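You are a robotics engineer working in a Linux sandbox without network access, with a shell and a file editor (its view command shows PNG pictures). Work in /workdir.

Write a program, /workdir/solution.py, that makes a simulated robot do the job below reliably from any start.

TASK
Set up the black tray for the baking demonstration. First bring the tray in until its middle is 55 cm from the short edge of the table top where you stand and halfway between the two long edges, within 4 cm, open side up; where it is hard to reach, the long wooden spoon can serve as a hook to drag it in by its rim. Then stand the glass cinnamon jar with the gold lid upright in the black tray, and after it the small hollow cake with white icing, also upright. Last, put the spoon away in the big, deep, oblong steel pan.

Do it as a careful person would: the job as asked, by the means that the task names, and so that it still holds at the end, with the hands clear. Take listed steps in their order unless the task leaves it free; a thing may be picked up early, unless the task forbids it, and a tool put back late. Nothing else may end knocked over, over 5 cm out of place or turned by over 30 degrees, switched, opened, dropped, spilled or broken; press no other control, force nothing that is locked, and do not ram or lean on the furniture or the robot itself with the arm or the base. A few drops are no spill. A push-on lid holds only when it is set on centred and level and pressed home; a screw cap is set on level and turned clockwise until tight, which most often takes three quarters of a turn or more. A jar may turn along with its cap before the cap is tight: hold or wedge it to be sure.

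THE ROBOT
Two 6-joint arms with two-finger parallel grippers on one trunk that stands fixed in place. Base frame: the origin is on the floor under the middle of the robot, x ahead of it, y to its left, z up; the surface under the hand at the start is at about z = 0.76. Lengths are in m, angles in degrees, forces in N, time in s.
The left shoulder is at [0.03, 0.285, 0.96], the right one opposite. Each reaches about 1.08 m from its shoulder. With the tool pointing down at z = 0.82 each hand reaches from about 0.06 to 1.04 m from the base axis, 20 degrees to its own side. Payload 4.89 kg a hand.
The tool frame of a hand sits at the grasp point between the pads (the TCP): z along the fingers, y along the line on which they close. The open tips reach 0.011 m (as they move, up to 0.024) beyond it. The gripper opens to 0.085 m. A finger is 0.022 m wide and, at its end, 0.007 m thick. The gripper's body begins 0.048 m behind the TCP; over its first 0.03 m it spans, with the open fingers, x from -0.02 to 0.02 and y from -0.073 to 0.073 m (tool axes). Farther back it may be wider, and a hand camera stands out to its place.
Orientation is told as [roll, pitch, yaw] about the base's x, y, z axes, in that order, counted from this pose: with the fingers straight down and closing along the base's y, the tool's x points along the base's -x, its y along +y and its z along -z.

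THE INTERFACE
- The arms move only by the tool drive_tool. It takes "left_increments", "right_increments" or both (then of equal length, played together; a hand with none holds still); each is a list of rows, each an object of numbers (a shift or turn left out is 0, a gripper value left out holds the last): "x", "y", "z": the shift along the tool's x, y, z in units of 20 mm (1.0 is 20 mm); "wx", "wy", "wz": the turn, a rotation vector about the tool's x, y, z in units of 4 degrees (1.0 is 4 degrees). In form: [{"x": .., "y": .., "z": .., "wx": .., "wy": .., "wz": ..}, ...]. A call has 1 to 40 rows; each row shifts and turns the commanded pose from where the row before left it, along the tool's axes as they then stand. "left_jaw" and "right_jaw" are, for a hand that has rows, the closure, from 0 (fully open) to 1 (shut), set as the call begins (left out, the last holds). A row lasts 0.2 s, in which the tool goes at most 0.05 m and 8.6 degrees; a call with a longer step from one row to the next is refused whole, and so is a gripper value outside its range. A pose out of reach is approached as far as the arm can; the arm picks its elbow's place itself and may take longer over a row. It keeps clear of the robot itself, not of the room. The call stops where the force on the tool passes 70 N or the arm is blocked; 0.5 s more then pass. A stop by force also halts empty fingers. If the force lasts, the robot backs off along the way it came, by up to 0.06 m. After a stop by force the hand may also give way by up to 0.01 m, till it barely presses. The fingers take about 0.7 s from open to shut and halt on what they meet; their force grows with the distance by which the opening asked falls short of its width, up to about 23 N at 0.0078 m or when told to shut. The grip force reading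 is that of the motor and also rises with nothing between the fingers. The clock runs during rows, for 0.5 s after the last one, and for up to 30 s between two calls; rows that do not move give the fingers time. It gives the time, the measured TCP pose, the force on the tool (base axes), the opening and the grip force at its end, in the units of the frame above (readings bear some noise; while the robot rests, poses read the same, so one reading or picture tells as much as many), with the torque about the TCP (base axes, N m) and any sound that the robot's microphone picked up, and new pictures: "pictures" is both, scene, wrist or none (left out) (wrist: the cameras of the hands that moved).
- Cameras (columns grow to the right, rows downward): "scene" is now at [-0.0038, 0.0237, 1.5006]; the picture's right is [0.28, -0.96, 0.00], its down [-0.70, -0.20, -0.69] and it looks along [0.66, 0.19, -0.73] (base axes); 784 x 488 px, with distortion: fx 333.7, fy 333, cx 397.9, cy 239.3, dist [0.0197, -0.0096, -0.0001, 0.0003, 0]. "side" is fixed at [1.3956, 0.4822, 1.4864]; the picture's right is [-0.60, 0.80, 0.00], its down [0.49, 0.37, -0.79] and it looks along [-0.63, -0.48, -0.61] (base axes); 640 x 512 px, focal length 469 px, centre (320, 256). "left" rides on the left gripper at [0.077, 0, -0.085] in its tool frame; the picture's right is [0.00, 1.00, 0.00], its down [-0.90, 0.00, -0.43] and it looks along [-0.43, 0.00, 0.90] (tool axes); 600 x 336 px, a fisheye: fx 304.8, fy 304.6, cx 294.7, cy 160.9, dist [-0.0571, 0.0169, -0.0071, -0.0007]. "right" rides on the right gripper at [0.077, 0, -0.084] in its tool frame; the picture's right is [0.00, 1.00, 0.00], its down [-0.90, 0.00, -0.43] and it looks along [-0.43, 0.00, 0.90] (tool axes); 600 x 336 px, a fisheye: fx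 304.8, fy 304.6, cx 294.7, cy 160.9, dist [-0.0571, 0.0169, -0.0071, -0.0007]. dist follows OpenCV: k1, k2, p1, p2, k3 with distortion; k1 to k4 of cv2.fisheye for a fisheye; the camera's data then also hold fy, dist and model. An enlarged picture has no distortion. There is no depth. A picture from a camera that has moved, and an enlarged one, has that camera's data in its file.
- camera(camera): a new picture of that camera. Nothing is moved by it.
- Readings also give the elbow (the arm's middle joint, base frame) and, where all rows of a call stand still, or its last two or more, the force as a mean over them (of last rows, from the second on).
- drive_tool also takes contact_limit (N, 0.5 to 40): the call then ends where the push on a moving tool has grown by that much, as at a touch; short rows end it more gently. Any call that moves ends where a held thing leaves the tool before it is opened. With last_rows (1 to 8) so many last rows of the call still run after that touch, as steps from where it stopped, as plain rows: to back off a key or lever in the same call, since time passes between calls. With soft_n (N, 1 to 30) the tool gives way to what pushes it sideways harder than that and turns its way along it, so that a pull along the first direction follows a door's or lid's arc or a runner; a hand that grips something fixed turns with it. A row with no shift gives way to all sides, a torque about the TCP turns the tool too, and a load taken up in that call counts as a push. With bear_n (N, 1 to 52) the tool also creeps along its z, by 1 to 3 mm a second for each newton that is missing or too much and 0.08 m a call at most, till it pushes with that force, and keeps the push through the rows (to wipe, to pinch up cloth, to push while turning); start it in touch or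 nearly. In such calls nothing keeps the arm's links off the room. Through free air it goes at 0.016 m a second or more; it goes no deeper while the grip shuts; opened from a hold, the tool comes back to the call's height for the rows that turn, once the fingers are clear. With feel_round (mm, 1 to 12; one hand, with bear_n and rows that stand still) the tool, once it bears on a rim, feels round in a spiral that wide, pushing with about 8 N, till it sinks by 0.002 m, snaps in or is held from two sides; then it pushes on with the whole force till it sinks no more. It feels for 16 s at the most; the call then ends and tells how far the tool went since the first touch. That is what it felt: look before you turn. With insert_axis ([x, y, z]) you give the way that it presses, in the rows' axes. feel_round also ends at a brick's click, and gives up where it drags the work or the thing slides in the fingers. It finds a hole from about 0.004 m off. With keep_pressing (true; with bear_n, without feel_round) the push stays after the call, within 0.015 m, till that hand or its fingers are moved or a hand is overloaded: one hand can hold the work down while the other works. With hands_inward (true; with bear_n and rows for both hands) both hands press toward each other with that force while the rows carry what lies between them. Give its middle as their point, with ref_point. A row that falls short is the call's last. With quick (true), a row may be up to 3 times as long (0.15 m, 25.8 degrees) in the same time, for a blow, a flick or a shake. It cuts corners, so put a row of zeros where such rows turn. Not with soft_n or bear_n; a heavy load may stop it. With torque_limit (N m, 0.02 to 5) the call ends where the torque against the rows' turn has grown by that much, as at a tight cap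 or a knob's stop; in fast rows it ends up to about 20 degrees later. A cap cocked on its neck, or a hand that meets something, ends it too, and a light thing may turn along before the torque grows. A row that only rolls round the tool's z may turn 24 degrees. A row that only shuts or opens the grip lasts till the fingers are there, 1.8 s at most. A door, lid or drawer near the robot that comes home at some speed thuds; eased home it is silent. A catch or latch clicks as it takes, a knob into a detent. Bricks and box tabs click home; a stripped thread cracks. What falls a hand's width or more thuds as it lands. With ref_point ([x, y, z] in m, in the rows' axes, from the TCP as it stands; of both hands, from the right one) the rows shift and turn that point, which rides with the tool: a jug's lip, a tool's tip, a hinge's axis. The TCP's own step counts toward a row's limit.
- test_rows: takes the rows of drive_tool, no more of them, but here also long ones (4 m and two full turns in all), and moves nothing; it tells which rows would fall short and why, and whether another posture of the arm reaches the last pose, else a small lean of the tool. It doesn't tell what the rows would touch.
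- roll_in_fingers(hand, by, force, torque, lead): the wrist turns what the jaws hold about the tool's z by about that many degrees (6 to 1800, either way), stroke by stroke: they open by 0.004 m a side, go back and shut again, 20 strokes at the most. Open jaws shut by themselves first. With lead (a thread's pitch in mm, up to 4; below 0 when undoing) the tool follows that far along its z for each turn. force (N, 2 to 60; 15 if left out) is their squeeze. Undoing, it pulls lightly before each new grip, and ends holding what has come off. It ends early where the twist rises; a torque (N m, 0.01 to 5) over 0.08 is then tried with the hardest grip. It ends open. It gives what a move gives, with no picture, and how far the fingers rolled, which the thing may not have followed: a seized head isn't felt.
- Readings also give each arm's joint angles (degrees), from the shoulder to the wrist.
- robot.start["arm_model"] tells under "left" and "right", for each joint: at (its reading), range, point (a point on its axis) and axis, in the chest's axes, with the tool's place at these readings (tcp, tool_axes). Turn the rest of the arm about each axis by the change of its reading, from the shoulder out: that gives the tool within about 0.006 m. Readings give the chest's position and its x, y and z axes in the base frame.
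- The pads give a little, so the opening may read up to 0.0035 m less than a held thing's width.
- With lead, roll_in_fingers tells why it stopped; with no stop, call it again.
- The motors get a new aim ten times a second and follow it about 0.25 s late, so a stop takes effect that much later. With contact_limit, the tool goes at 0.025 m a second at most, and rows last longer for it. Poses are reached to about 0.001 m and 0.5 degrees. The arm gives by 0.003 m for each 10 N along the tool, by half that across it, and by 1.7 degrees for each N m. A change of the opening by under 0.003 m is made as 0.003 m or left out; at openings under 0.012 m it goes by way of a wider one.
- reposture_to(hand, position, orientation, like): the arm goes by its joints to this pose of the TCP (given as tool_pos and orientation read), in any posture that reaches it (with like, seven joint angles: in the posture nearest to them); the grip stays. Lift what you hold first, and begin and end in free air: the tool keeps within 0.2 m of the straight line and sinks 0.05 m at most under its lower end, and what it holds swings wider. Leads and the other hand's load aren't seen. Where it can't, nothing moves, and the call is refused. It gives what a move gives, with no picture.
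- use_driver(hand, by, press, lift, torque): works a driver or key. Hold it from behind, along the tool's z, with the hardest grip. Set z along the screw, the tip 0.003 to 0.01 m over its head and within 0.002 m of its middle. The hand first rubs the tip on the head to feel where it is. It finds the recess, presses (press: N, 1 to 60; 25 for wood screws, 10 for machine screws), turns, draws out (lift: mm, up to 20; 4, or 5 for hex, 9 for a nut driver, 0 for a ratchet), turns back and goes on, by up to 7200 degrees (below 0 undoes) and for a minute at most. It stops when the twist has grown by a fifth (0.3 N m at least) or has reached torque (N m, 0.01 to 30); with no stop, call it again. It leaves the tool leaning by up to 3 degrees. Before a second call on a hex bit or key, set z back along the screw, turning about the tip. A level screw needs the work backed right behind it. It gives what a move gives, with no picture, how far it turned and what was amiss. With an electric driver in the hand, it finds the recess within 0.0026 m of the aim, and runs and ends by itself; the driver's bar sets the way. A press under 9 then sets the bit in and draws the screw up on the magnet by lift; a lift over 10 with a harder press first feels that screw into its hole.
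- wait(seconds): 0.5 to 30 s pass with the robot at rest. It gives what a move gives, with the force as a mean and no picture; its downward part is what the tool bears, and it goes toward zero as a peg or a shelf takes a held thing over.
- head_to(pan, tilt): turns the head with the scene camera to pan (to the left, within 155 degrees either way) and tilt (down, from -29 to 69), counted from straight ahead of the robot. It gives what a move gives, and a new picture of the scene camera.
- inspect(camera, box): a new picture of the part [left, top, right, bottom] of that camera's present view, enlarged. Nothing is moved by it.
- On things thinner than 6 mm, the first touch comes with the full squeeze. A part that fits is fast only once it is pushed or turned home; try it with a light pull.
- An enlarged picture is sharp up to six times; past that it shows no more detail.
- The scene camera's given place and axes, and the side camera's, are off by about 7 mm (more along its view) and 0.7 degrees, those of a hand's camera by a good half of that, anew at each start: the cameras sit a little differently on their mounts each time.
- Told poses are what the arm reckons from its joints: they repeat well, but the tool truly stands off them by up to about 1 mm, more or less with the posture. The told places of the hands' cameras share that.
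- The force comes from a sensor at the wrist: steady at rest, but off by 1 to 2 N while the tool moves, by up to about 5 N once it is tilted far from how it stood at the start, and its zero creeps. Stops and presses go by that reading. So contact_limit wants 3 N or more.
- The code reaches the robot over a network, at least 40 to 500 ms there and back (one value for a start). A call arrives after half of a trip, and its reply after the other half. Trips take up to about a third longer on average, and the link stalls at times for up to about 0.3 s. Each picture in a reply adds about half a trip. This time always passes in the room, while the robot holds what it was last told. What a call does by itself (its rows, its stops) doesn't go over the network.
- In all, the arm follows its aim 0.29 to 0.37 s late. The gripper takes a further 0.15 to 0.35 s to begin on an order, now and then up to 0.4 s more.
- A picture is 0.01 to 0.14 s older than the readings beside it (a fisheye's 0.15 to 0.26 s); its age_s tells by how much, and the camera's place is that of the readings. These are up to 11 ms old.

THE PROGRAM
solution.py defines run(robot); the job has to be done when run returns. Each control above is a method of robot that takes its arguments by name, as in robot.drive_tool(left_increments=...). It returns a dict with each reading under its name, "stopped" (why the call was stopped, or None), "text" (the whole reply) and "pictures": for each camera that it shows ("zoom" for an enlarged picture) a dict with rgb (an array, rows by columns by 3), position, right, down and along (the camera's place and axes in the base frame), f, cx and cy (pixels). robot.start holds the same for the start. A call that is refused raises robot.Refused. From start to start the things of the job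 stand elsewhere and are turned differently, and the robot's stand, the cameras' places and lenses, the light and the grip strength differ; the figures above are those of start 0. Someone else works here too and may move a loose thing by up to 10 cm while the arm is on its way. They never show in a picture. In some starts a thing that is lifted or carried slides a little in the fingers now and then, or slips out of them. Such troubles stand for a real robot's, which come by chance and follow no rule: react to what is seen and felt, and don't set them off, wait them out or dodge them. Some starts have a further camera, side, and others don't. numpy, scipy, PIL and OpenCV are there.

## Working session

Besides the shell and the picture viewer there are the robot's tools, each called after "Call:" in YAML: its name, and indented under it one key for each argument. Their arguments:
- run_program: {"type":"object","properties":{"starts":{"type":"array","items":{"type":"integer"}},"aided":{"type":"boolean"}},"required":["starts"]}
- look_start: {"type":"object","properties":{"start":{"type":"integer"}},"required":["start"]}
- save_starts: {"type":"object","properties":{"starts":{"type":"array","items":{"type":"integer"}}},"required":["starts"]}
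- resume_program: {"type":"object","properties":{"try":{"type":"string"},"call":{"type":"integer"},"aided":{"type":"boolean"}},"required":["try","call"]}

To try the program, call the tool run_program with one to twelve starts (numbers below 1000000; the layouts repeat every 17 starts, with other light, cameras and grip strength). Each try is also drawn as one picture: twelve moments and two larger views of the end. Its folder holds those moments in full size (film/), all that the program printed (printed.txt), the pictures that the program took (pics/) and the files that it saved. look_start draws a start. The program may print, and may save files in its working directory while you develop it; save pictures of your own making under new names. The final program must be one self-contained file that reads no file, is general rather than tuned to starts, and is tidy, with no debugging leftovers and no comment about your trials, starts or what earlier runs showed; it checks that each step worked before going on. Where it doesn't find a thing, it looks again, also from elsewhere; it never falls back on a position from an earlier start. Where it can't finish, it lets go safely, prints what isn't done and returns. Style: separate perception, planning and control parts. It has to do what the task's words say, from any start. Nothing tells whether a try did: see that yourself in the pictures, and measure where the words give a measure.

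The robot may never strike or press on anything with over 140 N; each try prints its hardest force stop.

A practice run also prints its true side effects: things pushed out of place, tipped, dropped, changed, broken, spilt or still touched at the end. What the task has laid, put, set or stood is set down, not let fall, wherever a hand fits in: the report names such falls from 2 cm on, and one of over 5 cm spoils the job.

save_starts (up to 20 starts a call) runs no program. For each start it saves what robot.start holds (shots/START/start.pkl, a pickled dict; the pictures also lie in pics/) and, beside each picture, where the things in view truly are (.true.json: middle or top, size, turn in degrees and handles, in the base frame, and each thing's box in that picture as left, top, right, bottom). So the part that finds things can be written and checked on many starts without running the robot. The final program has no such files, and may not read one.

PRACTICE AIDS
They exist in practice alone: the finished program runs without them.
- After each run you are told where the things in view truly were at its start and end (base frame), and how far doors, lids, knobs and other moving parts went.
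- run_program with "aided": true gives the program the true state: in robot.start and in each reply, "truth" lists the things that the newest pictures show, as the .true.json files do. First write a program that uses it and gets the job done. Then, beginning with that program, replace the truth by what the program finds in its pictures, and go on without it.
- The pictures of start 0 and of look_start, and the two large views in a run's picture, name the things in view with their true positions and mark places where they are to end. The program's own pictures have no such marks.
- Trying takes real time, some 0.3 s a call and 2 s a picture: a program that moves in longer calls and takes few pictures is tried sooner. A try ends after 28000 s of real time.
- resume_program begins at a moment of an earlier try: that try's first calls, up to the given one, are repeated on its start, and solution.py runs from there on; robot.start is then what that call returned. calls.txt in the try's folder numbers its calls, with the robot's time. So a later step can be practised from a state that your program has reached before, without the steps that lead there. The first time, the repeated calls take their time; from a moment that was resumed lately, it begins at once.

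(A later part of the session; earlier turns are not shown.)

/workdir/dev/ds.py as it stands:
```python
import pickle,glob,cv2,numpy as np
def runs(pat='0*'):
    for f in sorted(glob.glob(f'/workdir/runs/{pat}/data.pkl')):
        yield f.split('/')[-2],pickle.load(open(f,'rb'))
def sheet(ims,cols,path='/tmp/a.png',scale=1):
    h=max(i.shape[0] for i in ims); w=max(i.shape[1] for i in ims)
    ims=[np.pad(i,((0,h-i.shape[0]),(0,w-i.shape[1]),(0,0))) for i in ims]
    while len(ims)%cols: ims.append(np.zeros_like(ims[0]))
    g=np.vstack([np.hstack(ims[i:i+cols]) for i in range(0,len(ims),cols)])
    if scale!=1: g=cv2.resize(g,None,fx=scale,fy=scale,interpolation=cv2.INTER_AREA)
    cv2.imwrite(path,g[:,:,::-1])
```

```bash
cd /workdir && grep -c STOP runs/017_*/log.txt; grep -h STOP runs/017_*/log.txt | grep -v "right_jaw" | cut -c1-170; echo; grep -v truth runs/017_start60/log.txt | grep -A3 "jaw: 0.[34]" | cut -c1-150 | head -80; ls runs/017_start60
```

```text
runs/017_start52/log.txt:8
runs/017_start55/log.txt:6
runs/017_start57/log.txt:4
runs/017_start60/log.txt:3
runs/017_start61/log.txt:8
runs/017_start63/log.txt:8
runs/017_start64/log.txt:7
runs/017_start70/log.txt:6
  [52] drive_tool {right: 3} t=96.3 p=[1.0662, -0.1783, 0.8176] w=0.0524 g=5.6 F=[0.7, 1.0, 0.9] STOP stopped in row 3 (right hand): the held thing left the tool; the com
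  [78] drive_tool {right: 10} t=142.0 p=[1.021, -0.1803, 0.8464] w=0.0521 g=0.8 F=[0.3, 1.1, -0.1] STOP stopped in row 8 (right hand): the held thing left the tool; the c
  [29] drive_tool {right: 10} t=53.5 p=[0.8177, -0.1962, 0.8474] w=0.0528 g=1.3 F=[-0.2, -0.2, -0.1] STOP stopped in row 7 (right hand): the held thing left the tool; the
  [74] drive_tool {right: 3} t=130.9 p=[0.8718, -0.1977, 0.8451] w=0.0536 g=0.6 F=[1.8, -0.1, -5.4] STOP stopped in row 3 (right hand): the held thing left the tool; the 
  [44] drive_tool {right: 10} t=87.5 p=[0.7914, -0.1927, 0.8478] w=0.0539 g=1.2 F=[4.6, -0.6, 3.3] STOP stopped in row 5 (right hand): the held thing left the tool; the c
  [70] drive_tool {right: 3} t=137.8 p=[0.8139, -0.1942, 0.8172] w=0.0536 g=2.1 F=[2.5, -0.5, 2.1] STOP stopped in row 1 (right hand): the held thing left the tool; the c
  [7] drive_tool {right: 3} t=13.8 p=[1.0682, -0.2905, 0.8425] w=0.054 g=0.4 F=[1.8, -1.9, 0.0] STOP stopped in row 3 (right hand): the held thing left the tool; the comm
  [14] drive_tool {right: 4} t=24.4 p=[1.0675, -0.2885, 0.8242] w=0.0535 g=2.8 F=[1.7, -1.6, 1.5] STOP stopped in row 4 (right hand): the held thing left the tool; the co
  [32] drive_tool {right: 3} t=49.6 p=[1.0685, -0.2883, 0.8437] w=0.0524 g=1.6 F=[1.5, -1.5, -0.2] STOP stopped in row 3 (right hand): the held thing left the tool; the c
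  [68] drive_tool {right: 3} t=121.3 p=[1.0982, -0.3512, 0.8177] w=0.0547 g=2.6 F=[0.5, 0.4, -0.5] STOP stopped in row 3 (right hand): the held thing left the tool; the c
  [80] drive_tool {right: 10} t=138.9 p=[1.1003, -0.3481, 0.8472] w=0.0536 g=1.2 F=[0.5, 0.4, -0.9] STOP stopped in row 1 (right hand): the held thing left the tool; the 
  [87] drive_tool {right: 3} t=149.3 p=[1.0989, -0.3508, 0.8167] w=0.0536 g=2.1 F=[0.2, -0.4, 1.3] STOP stopped in row 1 (right hand): the held thing left the tool; the c
  [70] drive_tool {right: 10} t=114.7 p=[0.939, -0.228, 0.8483] w=0.0521 g=1.3 F=[0.4, 1.4, 0.1] STOP stopped in row 9 (right hand): the held thing left the tool; the com
  [79] drive_tool {right: 10} t=128.5 p=[0.969, -0.2307, 0.8462] w=0.0532 g=0.8 F=[0.7, 1.4, 0.2] STOP stopped in row 10 (right hand): the held thing left the tool; the c
  [89] drive_tool {right: 3} t=141.8 p=[0.9648, -0.2269, 0.8169] w=0.0536 g=1.7 F=[0.4, 0.9, 0.8] STOP stopped in row 2 (right hand): the held thing left the tool; the co

  [4] drive_tool {right: 1, right_jaw: 0.376} t=10.6 p=[1.0127, -0.1461, 0.8173] w=0.0536 g=1.9 F=[-0.4, 0.0, -0.9]
  [5] drive_tool {right: 3} t=12.2 p=[1.0128, -0.1462, 0.8173] w=0.0536 g=2.1 F=[-0.5, 0.1, -0.7]
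  [6] drive_tool {right: 3} t=13.8 p=[1.0128, -0.1462, 0.8173] w=0.0536 g=1.6 F=[-0.2, 0.4, -0.8]
  [7] drive_tool {right: 3} t=15.4 p=[1.0129, -0.1462, 0.8472] w=0.0536 g=1.6 F=[0.8, -0.6, -1.9]
--
  [12] drive_tool {right: 1, right_jaw: 0.376} t=25.8 p=[1.0126, -0.1465, 0.8169] w=0.0532 g=2.0 F=[0.5, -0.4, -1.1]
  [13] drive_tool {right: 3} t=27.4 p=[1.0127, -0.1465, 0.8169] w=0.0532 g=2.0 F=[0.2, -0.3, -1.3]
  [14] drive_tool {right: 3} t=29.0 p=[1.0127, -0.1465, 0.8169] w=0.0532 g=2.1 F=[0.5, -0.4, -1.0]
  [15] drive_tool {right: 3} t=30.6 p=[1.0127, -0.1467, 0.8465] w=0.0532 g=2.6 F=[0.2, -0.6, -2.2]
--
  [20] drive_tool {right: 1, right_jaw: 0.376} t=40.6 p=[1.0101, -0.146, 0.8163] w=0.0539 g=2.4 F=[0.6, -0.8, -0.8]
  [21] drive_tool {right: 3} t=42.2 p=[1.0101, -0.146, 0.8163] w=0.0536 g=2.3 F=[0.7, -0.8, -0.7]
  [22] drive_tool {right: 3} t=43.8 p=[1.0101, -0.146, 0.8163] w=0.0536 g=1.9 F=[0.5, -0.8, -1.1]
  [23] drive_tool {right: 3} t=45.4 p=[1.0097, -0.1462, 0.8469] w=0.0536 g=2.2 F=[0.9, -0.3, -2.1]
--
  [28] drive_tool {right: 1, right_jaw: 0.376} t=56.3 p=[1.0138, -0.1485, 0.8169] w=0.0528 g=2.4 F=[1.0, -0.2, -1.4]
  [29] drive_tool {right: 3} t=57.9 p=[1.0138, -0.1485, 0.817] w=0.0528 g=2.9 F=[0.9, -0.5, -0.9]
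  [30] drive_tool {right: 3} t=59.5 p=[1.0138, -0.1485, 0.817] w=0.0528 g=2.6 F=[0.7, -0.5, -1.1]
  [31] drive_tool {right: 3} t=61.2 p=[1.0134, -0.1486, 0.8472] w=0.0528 g=2.1 F=[0.8, -1.2, -1.8]
--
  [36] drive_tool {right: 1, right_jaw: 0.376} t=71.4 p=[1.0116, -0.1456, 0.8172] w=0.0522 g=1.9 F=[-0.1, -0.1, -0.4]
  [37] drive_tool {right: 3} t=73.0 p=[1.0116, -0.1456, 0.8172] w=0.0522 g=1.8 F=[-0.1, -0.5, -0.5]
  [38] drive_tool {right: 3} t=74.5 p=[1.0116, -0.1456, 0.8172] w=0.0522 g=1.5 F=[-0.1, -0.4, -0.7]
  [39] drive_tool {right: 3} t=76.2 p=[1.0117, -0.1461, 0.8464] w=0.0522 g=2.0 F=[0.4, -0.8, -1.9]
--
  [44] drive_tool {right: 1, right_jaw: 0.376} t=86.2 p=[1.0126, -0.1478, 0.8168] w=0.0532 g=1.2 F=[-0.1, 0.3, -0.7]
  [45] drive_tool {right: 3} t=87.8 p=[1.0127, -0.1477, 0.8169] w=0.0536 g=0.8 F=[-0.1, 0.4, -0.8]
  [46] drive_tool {right: 3} t=89.5 p=[1.0127, -0.1478, 0.8169] w=0.0532 g=1.0 F=[-0.1, 0.4, -1.1]
  [47] drive_tool {right: 3} t=91.1 p=[1.0129, -0.1479, 0.8473] w=0.0536 g=1.6 F=[0.2, 0.1, -1.5]
--
  [54] drive_tool {right: 1, right_jaw: 0.376} t=105.8 p=[1.0135, -0.145, 0.8178] w=0.057 g=3.5 F=[0.1, -0.3, -1.6] STOP stopped in row 1 (right hand)
  [55] drive_tool {right: 1, right_jaw: 0.376} t=106.8 p=[1.0134, -0.145, 0.8176] w=0.0633 g=0.1 F=[0.4, 0.5, -1.1] STOP stopped in row 1 (right hand)
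  [56] drive_tool {right: 3} t=108.3 p=[1.0135, -0.1451, 0.8175] w=0.0536 g=1.9 F=[0.7, 0.5, -1.3]
  [57] drive_tool {right: 3} t=110.0 p=[1.0135, -0.1451, 0.8175] w=0.0536 g=1.0 F=[0.5, 0.5, -1.6]
  [58] drive_tool {right: 3} t=111.6 p=[1.0135, -0.1451, 0.8175] w=0.0536 g=2.3 F=[0.7, 0.1, -1.0]
--
  [64] drive_tool {right: 1, right_jaw: 0.376} t=123.4 p=[1.014, -0.1467, 0.8172] w=0.0522 g=2.9 F=[0.3, -1.0, -1.5]
  [65] drive_tool {right: 3} t=125.0 p=[1.014, -0.1467, 0.8173] w=0.0522 g=2.9 F=[0.3, -1.0, -1.6]
  [66] drive_tool {right: 3} t=126.6 p=[1.014, -0.1467, 0.8173] w=0.0522 g=3.5 F=[0.3, -0.8, -1.5]
  [67] drive_tool {right: 3} t=128.2 p=[1.0142, -0.1468, 0.8474] w=0.0522 g=2.6 F=[0.9, -0.6, -2.4]
--
  [72] drive_tool {right: 1, right_jaw: 0.376} t=138.7 p=[1.0119, -0.1483, 0.8173] w=0.0549 g=0.0 F=[0.4, -0.9, -1.4] STOP stopped in row 1 (right han
  [73] drive_tool {right: 1, right_jaw: 0.376} t=140.6 p=[1.0119, -0.1483, 0.8175] w=0.0508 g=2.2 F=[0.5, -0.7, -0.5]
  [74] drive_tool {right: 3} t=142.1 p=[1.0119, -0.1483, 0.8175] w=0.0508 g=2.4 F=[0.3, -0.7, -0.5]
  [75] drive_tool {right: 3} t=143.7 p=[1.0119, -0.1483, 0.8175] w=0.0508 g=1.9 F=[0.3, -0.8, -0.3]
  [76] drive_tool {right: 3} t=145.4 p=[1.0119, -0.1483, 0.847] w=0.0508 g=2.6 F=[0.8, -1.0, -2.6]
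--
  [81] drive_tool {right: 1, right_jaw: 0.376} t=156.2 p=[1.011, -0.1472, 0.8171] w=0.0514 g=0.9 F=[0.6, -0.9, -1.5]
  [82] drive_tool {right: 3} t=157.8 p=[1.011, -0.1472, 0.8171] w=0.0514 g=1.0 F=[0.5, -0.9, -1.2]
  [83] drive_tool {right: 3} t=159.4 p=[1.011, -0.1472, 0.8171] w=0.0514 g=1.2 F=[0.7, -0.9, -1.3]
  [84] drive_tool {right: 3} t=161.0 p=[1.0112, -0.147, 0.8468] w=0.0514 g=1.1 F=[0.4, -0.6, -2.9]
calls.txt
film
film.png
log.txt
out.json
pics
printed.txt
solution.py
```

```bash
cd /workdir && sed -n 8,32p runs/017_start63/log.txt | cut -c1-190; echo; sed -n '/\[6[0-9]\]/,/\[83\]/p' runs/017_start70/log.txt | cut -c1-190 | head -40; cat dev/perception.py
```

```text
  [7] drive_tool {right: 3} t=15.7 p=[1.1005, -0.3505, 0.8467] w=0.0536 g=2.1 F=[0.7, 0.7, -1.4]
  [8] drive_tool {right: 10} t=18.6 p=[1.0983, -0.35, 0.8468] w=0.0536 g=2.0 F=[0.6, 0.2, -1.3]
      truth mini iced cake [1.098, -0.351, 0.832] -> [1.1, -0.352, 0.805] yaw -22.0 -20.0 tilt 0
  [9] drive_tool {right: 4} t=20.3 p=[1.1005, -0.351, 0.8189] w=0.0536 g=2.0 F=[0.8, 0.7, -1.2]
      truth mini iced cake [1.1, -0.352, 0.805] -> [1.1, -0.352, 0.802] yaw -20.0 -20.0 tilt 0
  [10] drive_tool {right: 1, right_jaw: 0.118} t=21.8 p=[1.1003, -0.3512, 0.82] w=0.0755 g=0.1 F=[1.0, 0.2, -0.7]
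  [11] drive_tool {right: 5} t=23.6 p=[1.1, -0.3526, 0.8174] w=0.0755 g=0.1 F=[0.6, -0.2, -0.7]
  [12] drive_tool {right: 1, right_jaw: 0.376} t=26.0 p=[1.0995, -0.3527, 0.8169] w=0.0547 g=3.1 F=[1.0, 0.0, -0.4] STOP stopped in row 1 (right hand): the held thing left the tool; the comm
  [13] drive_tool {right: 1, right_jaw: 0.376} t=27.1 p=[1.0995, -0.3527, 0.817] w=0.0544 g=1.4 F=[0.6, 0.0, -0.7]
  [14] drive_tool {right: 3} t=28.6 p=[1.0995, -0.3527, 0.817] w=0.0544 g=1.5 F=[0.8, 0.1, -0.6]
  [15] drive_tool {right: 3} t=30.2 p=[1.0995, -0.3527, 0.817] w=0.0544 g=2.2 F=[0.6, 0.0, -0.5]
      truth mini iced cake [1.101, -0.353, 0.803] -> [1.101, -0.353, 0.822] yaw -20.0 -21.0 tilt 1
  [16] drive_tool {right: 3} t=32.3 p=[1.0994, -0.3527, 0.8467] w=0.052 g=0.1 F=[0.6, -0.6, -0.6]
      truth mini iced cake [1.101, -0.353, 0.822] -> [1.101, -0.353, 0.803] yaw -21.0 -21.0 tilt 0
  [17] drive_tool {right: 3} t=34.4 p=[1.0992, -0.3526, 0.8474] w=0.0552 g=4.3 F=[0.6, -0.5, 0.3]
  [18] drive_tool {right: 3} t=35.8 p=[1.0991, -0.3527, 0.8475] w=0.0541 g=2.4 F=[0.5, -0.4, 0.8]
  [19] drive_tool {right: 3} t=37.2 p=[1.0991, -0.3526, 0.8475] w=0.0541 g=2.4 F=[0.5, -0.6, 1.0]
  [20] drive_tool {right: 3} t=38.7 p=[1.0991, -0.3526, 0.8475] w=0.0541 g=2.1 F=[0.4, -0.4, 0.9]
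  [21] drive_tool {right: 10} t=41.5 p=[1.0998, -0.3528, 0.846] w=0.0541 g=2.0 F=[0.3, -0.1, -0.4]
  [22] drive_tool {right: 4} t=43.8 p=[1.0991, -0.3511, 0.8219] w=0.0531 g=9.2 F=[1.0, -0.4, 2.0]
  [23] drive_tool {right: 1, right_jaw: 0.118} t=45.0 p=[1.0985, -0.3511, 0.8203] w=0.0752 g=0.1 F=[0.5, -0.3, 0.0]
  [24] drive_tool {right: 2} t=46.4 p=[1.1022, -0.3513, 0.8172] w=0.0752 g=0.2 F=[0.4, -0.1, -0.1]
  [25] drive_tool {right: 1, right_jaw: 0.376} t=49.1 p=[1.1019, -0.3513, 0.8175] w=0.0573 g=7.7 F=[0.6, -0.5, -0.3] STOP stopped in row 1 (right hand): the held thing left the tool; the com
  [26] drive_tool {right: 1, right_jaw: 0.376} t=50.2 p=[1.1021, -0.3511, 0.8179] w=0.0541 g=1.6 F=[0.1, -0.4, 0.5]
  [27] drive_tool {right: 3} t=51.7 p=[1.1021, -0.3511, 0.8179] w=0.0541 g=1.5 F=[0.0, -0.3, 0.7]

  [60] drive_tool {right: 3} t=99.6 p=[0.9696, -0.2291, 0.8213] w=0.0536 g=1.6 F=[1.6, 1.2, 0.7]
  [61] drive_tool {right: 3} t=100.9 p=[0.9696, -0.2291, 0.8212] w=0.0536 g=1.2 F=[1.4, 1.4, 0.6]
      truth mini iced cake [0.97, -0.23, 0.809] -> [0.97, -0.23, 0.804] yaw -177.0 -177.0 tilt 0
  [62] drive_tool {right: 1, right_jaw: 0.118} t=102.4 p=[0.9696, -0.2291, 0.8212] w=0.0756 g=0.1 F=[1.4, 1.2, 1.1]
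  [63] drive_tool {right: 5} t=104.2 p=[0.9709, -0.2285, 0.8176] w=0.0756 g=0.0 F=[1.0, 1.6, 0.5]
  [64] drive_tool {right: 1, right_jaw: 0.376} t=105.7 p=[0.9711, -0.2281, 0.8179] w=0.0524 g=1.1 F=[1.3, 2.1, 2.0]
  [65] drive_tool {right: 3} t=107.1 p=[0.9711, -0.2281, 0.8179] w=0.0524 g=1.7 F=[1.5, 2.2, 1.9]
  [66] drive_tool {right: 3} t=108.4 p=[0.9711, -0.2282, 0.8179] w=0.0524 g=1.9 F=[1.6, 2.1, 2.1]
      truth mini iced cake [0.972, -0.229, 0.804] -> [0.972, -0.229, 0.833] yaw -174.0 -174.0 tilt 0
  [67] drive_tool {right: 3} t=109.7 p=[0.9713, -0.2285, 0.847] w=0.0521 g=1.0 F=[1.1, 1.2, -0.2]
  [68] drive_tool {right: 3} t=111.1 p=[0.9712, -0.2285, 0.8471] w=0.0521 g=0.7 F=[0.9, 1.5, -0.2]
  [69] drive_tool {right: 3} t=112.4 p=[0.9712, -0.2285, 0.8472] w=0.0521 g=0.3 F=[0.9, 1.3, -0.3]
      truth mini iced cake [0.972, -0.229, 0.833] -> [0.939, -0.229, 0.829] yaw -174.0 -178.0 tilt 3
  [70] drive_tool {right: 10} t=114.7 p=[0.939, -0.228, 0.8483] w=0.0521 g=1.3 F=[0.4, 1.4, 0.1] STOP stopped in row 9 (right hand): the held thing left the tool; the commanded pose is now t
      truth mini iced cake [0.939, -0.229, 0.829] -> [0.971, -0.229, 0.828] yaw -178.0 -173.0 tilt 2
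  [71] drive_tool {right: 3} t=116.2 p=[0.9711, -0.2282, 0.8473] w=0.0524 g=1.3 F=[0.6, 1.4, 0.2]
      truth mini iced cake [0.971, -0.229, 0.828] -> [0.971, -0.231, 0.804] yaw -173.0 -173.0 tilt 0
  [72] drive_tool {right: 4} t=117.7 p=[0.9701, -0.2303, 0.8213] w=0.0521 g=1.5 F=[0.8, 0.4, 1.4]
  [73] drive_tool {right: 1, right_jaw: 0.118} t=119.1 p=[0.9701, -0.2303, 0.8213] w=0.0752 g=0.0 F=[1.4, 1.2, 0.6]
  [74] drive_tool {right: 3} t=120.4 p=[0.9689, -0.2306, 0.8169] w=0.0752 g=0.1 F=[1.3, 0.9, 0.6]
  [75] drive_tool {right: 1, right_jaw: 0.376} t=121.8 p=[0.9688, -0.2309, 0.8166] w=0.0532 g=1.4 F=[0.7, 1.3, 0.1]
  [76] drive_tool {right: 3} t=123.1 p=[0.9688, -0.2309, 0.8166] w=0.0536 g=1.2 F=[0.9, 1.5, 0.2]
  [77] drive_tool {right: 3} t=124.4 p=[0.9688, -0.2309, 0.8166] w=0.0536 g=1.1 F=[0.9, 1.6, 0.1]
      truth mini iced cake [0.971, -0.232, 0.804] -> [0.971, -0.232, 0.833] yaw -172.0 -171.0 tilt 1
  [78] drive_tool {right: 3} t=125.8 p=[0.9689, -0.2313, 0.8463] w=0.0532 g=1.3 F=[1.0, 1.3, -0.7]
      truth mini iced cake [0.971, -0.232, 0.833] -> [0.965, -0.23, 0.807] yaw -171.0 -166.0 tilt 6
  [79] drive_tool {right: 10} t=128.5 p=[0.969, -0.2307, 0.8462] w=0.0532 g=0.8 F=[0.7, 1.4, 0.2] STOP stopped in row 10 (right hand): the held thing left the tool; the commanded pose is now
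  [80] drive_tool {right: 3} t=129.8 p=[0.9689, -0.2307, 0.846] w=0.0532 g=0.6 F=[0.6, 0.9, 0.2]
  [81] drive_tool {right: 3} t=131.2 p=[0.9689, -0.2307, 0.846] w=0.0532 g=0.5 F=[0.9, 1.2, 0.1]
  [82] drive_tool {right: 2} t=132.3 p=[0.9688, -0.2304, 0.8469] w=0.0532 g=0.6 F=[0.9, 1.1, 0.1]
  [83] drive_tool {right: 3} t=133.7 p=[0.9688, -0.2304, 0.8469] w=0.0532 g=0.7 F=[0.5, 1.0, 0.0]


# ======================================================================================
# Perception
# ======================================================================================

class Picture:
    """A picture and its camera: turns points in the room into pixels, and pixels into rays."""

    def __init__(self, shot, mount=np.eye(4)):
        axes = Rotation.from_matrix(np.column_stack([shot["right"], shot["down"], shot["along"]])).as_matrix()
        self.told_pose = make_pose(shot["position"], axes)
        self.pose = self.told_pose @ mount
        self.focal = np.array([shot["f"], shot.get("fy", shot["f"])])
        self.centre = np.array([shot["cx"], shot["cy"]])
        k = shot.get("dist", np.zeros(5))
        if shot.get("model") == "fisheye":
            self.angles = a = np.linspace(0, np.radians(60), 200)
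            self.radii = a * (1 + k[0] * a ** 2 + k[1] * a ** 4 + k[2] * a ** 6 + k[3] * a ** 8)
        else:
            self.angles = np.linspace(0, np.radians(58), 200)
            r = np.tan(self.angles)
            self.radii = r * (1 + k[0] * r ** 2 + k[1] * r ** 4 + k[4] * r ** 6)
        self.rgb = np.asarray(shot["rgb"], np.float32)
        self.tones = tones_of(self.rgb)
        self.clear = np.ones(self.rgb.shape[:2], np.float32)

    def pixels(self, points):
        local = (points - place_of(self.pose)) @ self.pose[:3, :3]
        off_axis = np.hypot(local[..., 0], local[..., 1]) + 1e-9
        radius = np.interp(np.arctan2(off_axis, local[..., 2]), self.angles, self.radii, right=9.0)
        return local[..., :2] * (radius / off_axis)[..., None] * self.focal + self.centre

    def on_table(self, pixels, mount):
        """Where the pixels' rays meet the table, if the camera sits so on its mount."""
        pose = self.told_pose @ mount
        xy = (pixels - self.centre) / self.focal
        radius = np.linalg.norm(xy, axis=-1, keepdims=True) + 1e-9
        angle = np.interp(radius, self.radii, self.angles)
        rays = np.concatenate([xy / radius * np.sin(angle), np.cos(angle)], -1) @ pose[:3, :3].T
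        return place_of(pose) + rays * ((TABLE_Z - pose[2, 3]) / rays[:, 2:])

    def pixel_size(self, point):
        return np.linalg.norm(point - place_of(self.pose)) / self.focal[0]

    def sample(self, image, points):
        """An image's values where the points show, and whether they are in clear view."""
        pixels = self.pixels(points).astype(np.float32).reshape(-1, points.shape[-2], 2)
        values = cv2.remap(image, pixels, None, cv2.INTER_LINEAR, borderMode=cv2.BORDER_REPLICATE)
        clear = cv2.remap(self.clear, pixels, None, cv2.INTER_NEAREST)
        return values.reshape(points.shape[:-1]), clear.reshape(points.shape[:-1])

    def hide(self, points):
        """Leaves the area that the points span out of what is looked at."""
        pixels = np.clip(self.pixels(points), -500, 1500).astype(np.int32)
        cv2.fillConvexPoly(self.clear, cv2.convexHull(pixels), 0.0)

    def hide_thing(self, name, pose):
        parts = [edge[2:4] for edge in LOOKS[name].edges] if name == "spoon" else [outline(SHAPES[name], 0.0)]
        for points, normals in parts:
            foot = (points + 0.004 * normals) * (1, 1, 0)
            self.hide(apply(pose, np.vstack([foot - 0.004 * UP, foot + (SHAPES[name].height + 0.004) * UP])))

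    def hide_fingers(self, tool, opening):
        pad = opening / 2
        tip = list(product((-0.014, 0.014), (pad - 0.003, pad + 0.014), (-0.04, 0.021 - pad / 5)))
        links = list(product((-0.02, 0.021), (pad - 0.003, pad + 0.032), (-0.06, -0.024 - pad / 6)))
        for part, side in product((tip, links + [(0.021, 0.065, pad / 4 - 0.06)]), (-1, 1)):
            self.hide(apply(tool, np.array(part) * (1, side, 1)))


def tones_of(rgb):
    """Maps of the shades that tell the things apart, scaled so that a faint edge is a step of 1."""
    pixels = rgb[::4, ::4].reshape(-1, 3)
    greys = pixels[(pixels.min(1) > 0.72 * pixels.max(1)) & (pixels[:, 1] > 70) & (pixels.max(1) < 250)]
    cast = np.median(greys / greys[:, 1:2], 0) if len(greys) > 200 else np.ones(3, np.float32)
    rgb = rgb / cast
    red, green, blue = np.moveaxis(rgb, -1, 0)
    return {"dark": np.log(275 / ((red + green + blue) / 3 + 20)) / 0.2,
            "pale": np.maximum(2 * rgb.min(-1) - rgb.max(-1), 0) / 20,
            "tan": np.maximum(green - blue - 0.35 * (red - green), 0) / 8}


def level_grid(frame, xs, ys, height=0.0):
    """A grid of points (rows along ys, columns along xs) at a height in a frame."""
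    x, y = np.meshgrid(xs, ys)
    return apply(frame, np.stack([x, y, np.full(x.shape, height)], -1))


def peak_offset(before, at, after):
    """Where a parabola through three evenly spaced values has its top, in steps from the middle one."""
    return 0.5 * (after - before) / np.maximum(2 * at - before - after, 1e-6)


# ---- how the hand cameras sit ----

def matching_speckles(first, second, table, step=0.001, patch=16, search=30):
    """Pairs of pixels that show the same spot of the table top in two pictures."""
    points = level_grid(table, np.arange(-0.04, 0.7, step), np.arange(-0.37, 0.37, step))
    views, clear = zip(*(p.sample(p.tones["dark"], points) for p in (first, second)))
    views = [view - cv2.GaussianBlur(view, (0, 0), 5) for view in views]
    shared = cv2.erode(clear[0] * clear[1], np.ones((41, 41)))
    reach, pairs = patch + search, []
    for row, column in product(*(range(reach, size - reach, 25) for size in shared.shape)):
        if shared[row, column]:
            likeness = cv2.matchTemplate(views[1][row - reach:row + reach + 1, column - reach:column + reach + 1],
                                         views[0][row - patch:row + patch + 1, column - patch:column + patch + 1],
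                                         cv2.TM_CCOEFF_NORMED)
            _, best, _, (x, y) = cv2.minMaxLoc(likeness)
            if best > 0.6 and 0 < min(x, y) and max(x, y) < 2 * search:
                shift = (x - search + peak_offset(*likeness[y, x - 1:x + 2]),
                         y - search + peak_offset(*likeness[y - 1:y + 2, x]))
                pairs.append([points[row, column], points[row, column] + step * table[:3, :2] @ shift])
    pairs = np.reshape(pairs, (-1, 2, 3))
    return first.pixels(pairs[:, 0]), second.pixels(pairs[:, 1])


def find_mount(pictures, table):
    """How a hand camera truly sits on its mount: so that its pictures agree on the table's speckles."""
    matches = [(a, b, *matching_speckles(a, b, table)) for a, b in combinations(pictures, 2)]

    def mount(errors):          # in units of what is usual
        return make_pose(0.004 * errors[:3], Rotation.from_rotvec(0.4 * errors[3:], degrees=True).as_matrix())

    def apart(errors):          # in mm
        return 1000 * np.concatenate([a.on_table(in_a, mount(errors)) - b.on_table(in_b, mount(errors))
                                      for a, b, in_a, in_b in matches])[:, :2]

    errors = np.zeros(6)
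    for tolerance in (20.0, 5.0, 2.0, 1.0, 1.0):      # matches on things that stand on the table drop out
        trust = 0.4 / (1 + (apart(errors) ** 2).sum(1, keepdims=True) / tolerance ** 2)
        errors = least_squares(lambda e: np.append(trust * apart(e), e), errors).x
    return mount(errors)


# ---- how the things look ----

# A level edge of a thing; its normals point to the side that has less of the tone. The edges of a wall's
# face have a facing: their normals point towards the camera (1) or away (-1), offset from the wall's middle.
Edge = namedtuple("Edge", "tone weight points normals facing offset", defaults=(0, 0.0))
# Level points at which a thing shows at least so much of a tone.
Patch = namedtuple("Patch", "tone least points")
# step: the grain of a wide search; period: the turn after which the thing looks the same (0: any);
# sure: the score from which a match counts.
Look = namedtuple("Look", "edges patch step period sure")
Sighting = namedtuple("Sighting", "pose score share")       # share: how much of the edges was in view


def oval(x, half_length, half_width, z):
    ring = direction(np.arange(0, 360, 2.0))
    normals = ring / (half_length, half_width, 1)
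    return ring * (half_length, half_width, 0) + (x, 0, z), normals / np.linalg.norm(normals, axis=1, keepdims=True)


def lines(*segments):
    """Straight edges ((x, y), (x, y), z), each with its normal to the right."""
    points, normals = [], []
    for a, b, z in segments:
        along = np.subtract(b, a)
        n = int(np.linalg.norm(along) / 0.001)
        points.append(np.linspace((*a, z), (*b, z), n))
        normals.append(np.tile((along[1], -along[0], 0) / np.linalg.norm(along), (n, 1)))
    return np.vstack(points), np.vstack(normals)


def rim(name, z, inset=0.0):
    return outline(SHAPES[name], z, 0.001, inset)


SIDE = TABLE_WIDTH / 2
LOOKS = {
    "table": Look([Edge("pale", 0.6, *lines(((0, -SIDE), (1.0, -SIDE), 0), ((1.0, SIDE), (0, SIDE), 0))),
                   Edge("pale", 0.4, *lines(((0, SIDE), (0, -SIDE), 0)))],
                  Patch("pale", 2.0, lines(*(((x, -0.3), (x, 0.3), 0) for x in (0.012, 0.39)))[0]),
                  0.012, 360, 0.35),
    "tray": Look([Edge("dark", 0.6, *rim("tray", 0.059, 0.002), -1, 0.002), Edge("dark", 0.4, *rim("tray", 0.005, 0.002), 1, 0.002)],
                 Patch("dark", 4.5, rim("tray", 0.05, 0.008)[0]), 0.008, 180, 0.40),
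    "jar": Look([Edge("tan", 1.0, *oval(0, 0.0267, 0.0267, 0.095))],
                Patch("tan", 2.5, oval(0, 0.017, 0.017, 0.095)[0]), 0.003, 0, 0.47),
    "cake": Look([Edge("dark", 0.75, *oval(0, 0.0223, 0.0223, 0.085)), Edge("pale", 0.25, *oval(0, 0.029, 0.029, 0.082))],
                 Patch("dark", 3.5, oval(0, 0.015, 0.015, 0.085)[0]), 0.003, 0, 0.43),
    "spoon": Look([Edge("tan", 0.5, *oval(0.108, 0.042, 0.024, 0.013)),
                   Edge("tan", 0.5, *lines(((-0.147, -0.005), (0.06, -0.005), 0.006),
                                           ((0.06, 0.005), (-0.147, 0.005), 0.006)))],
                  Patch("tan", 2.0, oval(0.108, 0.025, 0.012, 0.01)[0]), 0.004, 360, 0.44),
    "pan": Look([Edge("dark", 0.6, *rim("pan", 0.104, 0.001), -1, -0.002), Edge("dark", 0.4, *rim("pan", 0.007, 0.002), 1, 0.002)],
                Patch("pale", 5.0, oval(0, 0.08, 0.05, 0.007)[0]), 0.005, 180, 0.36),
    "tub": Look([Edge("pale", 1.0, *rim("tub", 0.066))], Patch("pale", 6.0, rim("tub", 0.066, 0.02)[0]), 0.005, 90, 0.35),
}


# ---- finding them ----

def level_view(picture, tone, points, step):
    """A tone as it shows at the points of a level grid, and which of them are in clear view."""
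    grain = step / picture.pixel_size(points.mean((0, 1)))
    view, clear = picture.sample(cv2.GaussianBlur(picture.tones[tone], (0, 0), 0.4 * grain), points)
    view = cv2.GaussianBlur(view * clear, (0, 0), 0.8) / (cv2.GaussianBlur(clear, (0, 0), 0.8) + 1e-6)
    return view, cv2.erode(clear, np.ones((3, 3)))[..., None]


def evidence(pictures, mark, points, step):
    """What the pictures hold at the points of a level grid for an edge, or against a patch.

    For an edge that is the way in which its tone falls off, with a length below 1.
    """
    total, seen = 0.0, 0.0
    for picture in pictures:
        view, clear = level_view(picture, mark.tone, points, step)
        if isinstance(mark, Edge):
            fall = -2.5 * np.stack(np.gradient(view)[::-1], -1)
            total += clear * fall / (np.linalg.norm(fall, axis=-1, keepdims=True) + 1)
        else:
            total += clear * np.clip(2 * (view[..., None] / mark.least - 1), -1, 0)
        seen += clear
    return (total / np.maximum(seen, 1)).astype(np.float32)


def stencil(mark, yaw, camera, step, half):
    """An edge or patch, turned by yaw and spread on a grid that reaches half (x, y) steps from its origin."""
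    turn = level_pose(0, 0, 0, yaw)[:2, :2]
    places, values = mark.points[:, :2] @ turn.T, np.ones((len(mark.points), 1))
    if isinstance(mark, Edge):
        normals = mark.normals[:, :2] @ turn.T
        if mark.facing:
            normals *= mark.facing * np.sign(((camera - places) * normals).sum(1, keepdims=True))
        places, values = places + mark.offset * normals, mark.weight * normals
    places = places / step + half
    image = np.zeros((2 * half[1] + 1, 2 * half[0] + 1, values.shape[1]), np.float32)
    for corner in product((0, 1), repeat=2):
        cell = np.floor(places).astype(int) + corner
        np.add.at(image, (cell[:, 1], cell[:, 0]), values * (1 - np.abs(places - cell)).prod(1)[:, None])
    return image / len(places)


def match(pictures, marks, around, reach, step, yaws, count=1):
    """The poses within reach (x, y) of a pose, in its plane, at which the marks fit best, with their scores."""
    cells = np.ceil(np.multiply(reach, (1 / step, 1 / step))).astype(int)
    scores = np.zeros((len(yaws), 2 * cells[1] + 1, 2 * cells[0] + 1), np.float32)
    camera = place_of(inverse(around) @ pictures[0].pose)[:2]
    for mark in marks:
        half = np.abs(apply(level_pose(0, 0, 0, yaws), mark.points[::5])).max((0, 1))[:2]
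        half = np.ceil((half + 0.008) / step).astype(int) + 1
        points = level_grid(around, *(step * np.arange(-n, n + 1) for n in cells + half), mark.points[0, 2])
        field = evidence(pictures, mark, points, step)
        scores += [cv2.matchTemplate(field, stencil(mark, yaw, camera, step, half), cv2.TM_CCORR) for yaw in yaws]
    padded, found = np.pad(scores, 1, mode="edge"), []
    for _ in range(count):
        k, row, column = np.unravel_index(np.argmax(scores), scores.shape)
        near = padded[k:k + 3, row:row + 3, column:column + 3]
        yaw = np.interp(k + peak_offset(*near[:, 1, 1]), np.arange(len(yaws)), yaws)
        x, y = step * (np.clip([peak_offset(*near[1, 1]), peak_offset(*near[1, :, 1])], -1, 1) + (column, row) - cells)
        found.append((around @ level_pose(x, y, 0, yaw), float(near[1, 1, 1])))
        scores[:, max(row - 3, 0):row + 4, max(column - 3, 0):column + 4] = -1
    return found


def share_in_view(pictures, look, pose):
    shares = [np.max([p.sample(p.clear, apply(pose, edge.points))[1] for p in pictures], 0).mean()
              for edge in look.edges]
    return np.average(shares, weights=[edge.weight for edge in look.edges])


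def find(pictures, look, around, reach, turn=180.0):
    """Searches within reach (x, y) and turn of a pose, first coarsely and then finely."""
    radius = max(np.abs(edge.points[:, :2]).max() for edge in look.edges)

    def yaws(step, turn):
        turn = min(turn, look.period / 2)
        return np.linspace(-turn, turn, 2 * int(np.ceil(np.radians(turn) * radius / step / 1.6)) + 1)

    marks = look.edges + [look.patch]
    rough = match(pictures, marks, around, reach, look.step, yaws(look.step, turn), count=3)
    fine = max(look.step / 5, 0.8 * min(p.pixel_size(place_of(rough[0][0])) for p in pictures))
    slack = np.degrees(1.5 * look.step / radius)
    pose, score = max((match(pictures, marks, pose, 1.5 * look.step, fine, yaws(fine, slack))[0]
                       for pose, score in rough if score > rough[0][1] - 0.12), key=lambda found: found[1])
    share = share_in_view(pictures, look, pose)
    return Sighting(pose, score / max(share, 0.15), share)
```

```bash
cd /workdir && for f in runs/01[123]_*/log.txt; do grep -H "left the tool" $f | grep -v _jaw | sed 's/drive_tool//; s/STOP stopped in//; s/: the held thing left the tool.*//' | cut -c1-170; done | head -70; cat build.sh; cat dev/trace.py
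```

```text
runs/011_start44/log.txt:  [120]  {left: 7} t=248.4 p=[0.5777, 0.1611, 0.9079] w=0.0 g=28.7 F=[-0.3, -0.3, 0.0]  row 7 (left hand)
runs/011_start47/log.txt:  [90]  {right: 5} t=233.2 p=[0.8315, -0.1928, 0.8596] w=0.0508 g=2.3 F=[-0.3, 0.2, -0.7]  row 3 (right hand)
runs/012_start48/log.txt:  [98]  {right: 7} t=242.1 p=[1.023, -0.5911, 0.8589] w=0.0512 g=3.1 F=[-0.5, 0.8, -1.9]  row 3 (right hand)
runs/012_start51/log.txt:  [77]  {right: 6} t=195.9 p=[0.9287, -0.2948, 0.8249] w=0.0596 g=1.8 F=[-1.2, 0.5, -0.4]  row 1 (right hand)
runs/012_start52/log.txt:  [55]  {left: 5} t=153.1 p=[0.6577, -0.1391, 0.9118] w=0.0489 g=1.8 F=[0.5, -0.3, -0.5]  row 5 (left hand)
runs/012_start52/log.txt:  [56]  {left: 5} t=153.8 p=[0.6578, -0.1391, 0.912] w=0.0 g=20.7 F=[0.2, -0.1, -0.3]  row 1 (left hand)
runs/012_start52/log.txt:  [72]  {left: 5} t=189.3 p=[0.6591, -0.1383, 0.9112] w=0.0532 g=0.6 F=[-0.1, -0.5, -0.3]  row 5 (left hand)
runs/012_start52/log.txt:  [89]  {left: 5} t=227.4 p=[0.6584, -0.1378, 0.912] w=0.0532 g=0.1 F=[0.2, 0.2, 0.0]  row 5 (left hand)
runs/012_start55/log.txt:  [247]  {right: 12} t=610.0 p=[0.886, -0.1868, 0.9024] w=0.0489 g=1.6 F=[0.8, -0.1, -3.6]  row 1 (right hand)
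runs/013_start52/log.txt:  [55]  {left: 5} t=156.6 p=[0.6596, -0.1397, 0.9114] w=0.0497 g=1.8 F=[0.0, -0.2, -0.6]  row 5 (left hand)
runs/013_start52/log.txt:  [95]  {right: 4} t=246.1 p=[1.0645, -0.1778, 0.8172] w=0.0508 g=1.4 F=[0.2, 1.5, 0.6]  row 3 (right hand)
runs/013_start55/log.txt:  [55]  {left: 5} t=144.0 p=[0.7712, -0.117, 0.9118] w=0.0343 g=1.8 F=[0.1, 0.3, 0.1]  row 5 (left hand)
runs/013_start62/log.txt:  [66]  {left: 5} t=157.5 p=[0.6046, -0.1211, 0.9096] w=0.0359 g=1.8 F=[-0.4, 0.3, 0.5]  row 5 (left hand)
runs/013_start62/log.txt:  [81]  {left: 12} t=188.1 p=[0.6957, 0.0334, 0.913] w=0.0542 g=36.9 F=[-0.9, 0.3, 0.0]  row 9 (left hand)
runs/013_start63/log.txt:  [92]  {right: 7} t=212.3 p=[1.0981, -0.351, 0.8375] w=0.052 g=7.0 F=[0.6, 0.1, -1.2]  row 2 (right hand)
runs/013_start63/log.txt:  [93]  {right: 6} t=213.6 p=[1.098, -0.3513, 0.8963] w=0.0496 g=0.1 F=[0.6, 0.5, -0.7]  row 4 (right hand)
runs/013_start65/log.txt:  [103]  {left: 7} t=264.7 p=[0.8594, 0.0433, 0.8797] w=0.0 g=19.2 F=[-1.7, 0.3, 0.2]  row 6 (left hand)
runs/013_start66/log.txt:  [105]  {left: 7} t=234.0 p=[0.5783, 0.1886, 0.8693] w=0.0 g=20.3 F=[-0.2, -0.3, 0.2]  row 5 (left hand)
runs/013_start67/log.txt:  [104]  {left: 7} t=258.8 p=[0.579, 0.1374, 0.9026] w=0.0 g=17.2 F=[-0.4, 0.0, -0.3]  row 7 (left hand)
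runs/013_start67/log.txt:  [123]  {left: 7} t=297.4 p=[0.5763, 0.1472, 0.879] w=0.0 g=19.2 F=[0.2, 0.0, -0.4]  row 6 (left hand)
#!/bin/bash
cd /workdir/dev
if [ "$1" = final ]; then cat base.py perception.py planning.py control.py job.py > ../solution.py
else cat base.py perception.py planning.py control.py job.py proxy.py ${1:-trace}.py > ../solution.py; fi
python -c "import ast;ast.parse(open('/workdir/solution.py').read())" && wc -l ../solution.py


# ---- development only ----
import builtins, functools, pickle, time
np.set_printoptions(suppress=True,precision=4,linewidth=200)
_NAMES={'black tray':'tray','sealed cinnamon jar':'jar','mini iced cake':'cake','wooden spoon':'spoon','deep steel pan':'pan','lidded tub':'tub'}
_run,_find,_mount=run,find,find_mount
def run(robot):
    robot=Proxy(robot); log=functools.partial(builtins.print,file=robot.f,flush=True)
    def both(*a,**k):
        builtins.print(*a,**k)
        if not k: log('PRINT',*a)
    def truth():
        return {_NAMES[t['name']]:t for t in robot.truth.values() if t['name'] in _NAMES}
    def find(pictures,look,around,reach,turn=180.0):
        t=time.process_time(); r=_find(pictures,look,around,reach,turn); name=[k for k,v in LOOKS.items() if v.edges is look.edges][0]
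        T=truth().get(name); e=''
        if T: e=f" err {1000*(r.pose[0,3]-T['centre'][0]):.0f},{1000*(r.pose[1,3]-T['centre'][1]):.0f} yaw {wrap(yaw_of(r.pose)-T['yaw'],look.period or 1):.0f}"
        tb=robot.truth.get('skirted table top')
        if name=='table' and tb:
            yaw=wrap(tb['yaw']+180); E=inverse(level_pose(*(np.array(tb['top'])-direction(yaw)*0.348)[:2],0.76,yaw))@r.pose@level_pose(0.55,0,0); e=f" goalerr {1000*E[0,3]:.0f},{1000*E[1,3]:.0f} yaw {yaw_of(E):.1f}"
        log(f"FIND {name} #{robot.n} reach {reach} at {place_of(r.pose)} yaw {yaw_of(r.pose):.1f} moved {1000*gap(r.pose,around):.0f} score {r.score:.2f} share {r.share:.2f}{e} cpu {time.process_time()-t:.1f}")
        return r
    def find_mount(p,t):
        M=_mount(p,t); log('MOUNT',M[:3,3]*1000,Rotation.from_matrix(M[:3,:3]).as_rotvec(degrees=True)); return M
    shots=[]; _hp,_head=Scene.hand_picture,Scene.head_picture
    def keep(cam,tool=None,opening=None,mount=np.eye(4)):
        import inspect
        shots.append(dict(call=robot.n,cam=cam,pic={k:v for k,v in robot.last['pictures'][cam].items() if k!='rgb'},tool=tool,opening=opening,mount=mount,truth=dict(robot.truth),tag=[f.function for f in inspect.stack()[2:5]]))
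    def hp(s,hand):
        P=_hp(s,hand); keep(hand.side,hand.pose,hand.opening,s.mounts[hand.side]); return P
    def head(s,*a):
        P=_head(s,*a); keep('scene'); return P
    Scene.hand_picture,Scene.head_picture=hp,head
    globals().update(print=both,find=find,find_mount=find_mount)
    try: _run(robot)
    finally: pickle.dump(shots,open('shots.pkl','wb'))
```

```bash
cd /workdir && cat dev/h.py; cat /tmp/v.py; cat /tmp/t12.py | head -40
```

```text
import sys,pickle,glob,time
sys.path.insert(0,'/workdir/dev')
from ds import *
def load_code(*parts):
    g={}
    src=''.join(open(f'/workdir/dev/{p}.py').read() for p in parts)
    open('/tmp/_code.py','w').write(src)
    exec(compile(src,'/tmp/_code.py','exec'),g); return g
NAMES={'black tray':'tray','sealed cinnamon jar':'jar','mini iced cake':'cake','wooden spoon':'spoon','deep steel pan':'pan','lidded tub':'tub'}
LONG={v:k for k,v in NAMES.items()}
np.set_printoptions(suppress=True,precision=4,linewidth=200)
import os
def true_pose(G,x,n):
    t=x['truth'].get(LONG[n])
    if t is None: return None
    return G['level_pose'](t['centre'][0],t['centre'][1],0.76 if n in('pan','tub') else t['centre'][2]-G['SHAPES'][n].height/2,t['yaw'])
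def mounts_of(G,n,d):
    f=f'/workdir/runs/{n}/mounts.pkl'
    if os.path.exists(f): return pickle.load(open(f,'rb'))
    M={'scene':np.eye(4)}
    for side in('left','right'):
        Ps=[]
        for x in d['data']:
            if x['tag']=='survey' and x['cam']==side:
                P=G['Picture'](x['pic']); P.hide_fingers(*x['hands'][side]); Ps.append(P)
        M[side]=G['find_mount'](Ps,d['table'])
    pickle.dump(M,open(f,'wb')); return M
def pictures(G,pat='0*',sel=lambda x:True):
    for n,d in runs(pat):
        M=mounts_of(G,n,d)
        first={}
        for x in d['data'][::-1]: first.update(x['truth'])
        for x in d['data']: x['truth']={**first,**x['truth']}
        for i,x in enumerate(d['data']):
            if sel(x):
                P=G['Picture'](x['pic'],M[x['cam']])
                if x['cam']!='scene': P.hide_fingers(*x['hands'][x['cam']])
                yield f'{n[4:]}:{i}',d,x,P

def draw(G,P,look,pose,im,col=(0,255,0)):
    for e in look.edges:
        for uv in P.pixels(G['apply'](pose,e.points[::12])):
            if abs(uv).max()<2000: cv2.circle(im,(int(round(uv[0])),int(round(uv[1]))),0,col,-1)
def err(G,T,P,period):
    e=G['inverse'](T)@P; return e[0,3]*1000,e[1,3]*1000,G['wrap'](G['yaw_of'](e),period) if period else 0

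def shots(G,pat,sel=lambda x:True):
    """pictures of traced runs: yields (name, x, Picture)"""
    for f in sorted(glob.glob(f'/workdir/runs/{pat}/shots.pkl')):
        D=os.path.dirname(f); S=pickle.load(open(f,'rb'))
        files=[p for p in sorted(glob.glob(D+'/pics/*.png'),key=lambda p:int(os.path.basename(p).split('_')[0])) if not os.path.basename(p).startswith('000')]
        first={}
        for x in S[::-1]: first.update(x['truth'])
        for x,p in zip(S,files):
            assert x['cam'] in os.path.basename(p),(p,x['call'])
            x['truth']={**first,**x['truth']}; x['file']=p
            if sel(x):
                x['pic']['rgb']=cv2.imread(p)[:,:,::-1].copy()
                P=G['Picture'](x['pic'],x['mount'])
                if x['cam']!='scene': P.hide_fingers(x['tool'],x['opening'])
                yield f"{D.split('start')[-1]}#{x['call']}",x,P
import sys; sys.path.insert(0,'/workdir/dev')
from h import *
G=load_code('base','perception','planning'); globals().update(G)
ims=[]
for a in sys.argv[2:]:
    run,calls=a.split(':'); calls=[int(c) for c in calls.split(',')]
    for n,x,P in shots(G,run,lambda x:x['call'] in calls):
        im=x['pic']['rgb'].copy(); cv2.putText(im,n,(5,20),0,0.6,(0,255,0),1); ims.append(im)
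sheet(ims,int(sys.argv[1])); print(len(ims))
import sys,re; sys.path.insert(0,'/workdir/dev')
from h import *
G=load_code('base','perception','planning'); globals().update(G)
rows=[]
for D in sorted(glob.glob('/workdir/runs/01[1-9]_start*')):
    if not os.path.exists(D+'/shots.pkl'): continue
    S=pickle.load(open(D+'/shots.pkl','rb')); L=[l for l in open(D+'/log.txt') if l.startswith('  [')]
    for i,l in enumerate(L):
        if 'jaw: 0.247' in l:
            n=int(re.match(r'  \[(\d+)',l).group(1))
            x=[x for x in S if x['call']<n][-1]; t=x['truth']['mini iced cake']; T=x['tool']
            close=np.degrees(np.arctan2(T[1,1],T[0,1])); tilt=np.degrees(np.arccos(-T[2,2]))
            seq=[]
            for m in L[i:i+9]:
                if 'jaw: 0.0' in m: break
                a=re.search(r'w=([0-9.]+) g=([-0-9.]+)',m); seq.append(f"{float(a.group(1))*1000:.1f}/{a.group(2)}"+('!' if 'left the tool' in m else ''))
            p=np.array(eval(re.search(r'p=(\[[^]]*\])',l).group(1)))
            off=(p-t['centre'])
            rows.append((wrap(close-t['yaw'],180),f"{D[-11:]} rel {wrap(close-t['yaw'],360):5.0f} tilt {tilt:3.0f} side {x['cam'][0]} off y {1000*off@T[:3,1]:.1f} fwd {1000*off@np.cross(T[:3,1],UP):.1f} {' '.join(seq)}"))
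for r in sorted(rows): print(f"{r[0]:4.0f}",r[1])
```

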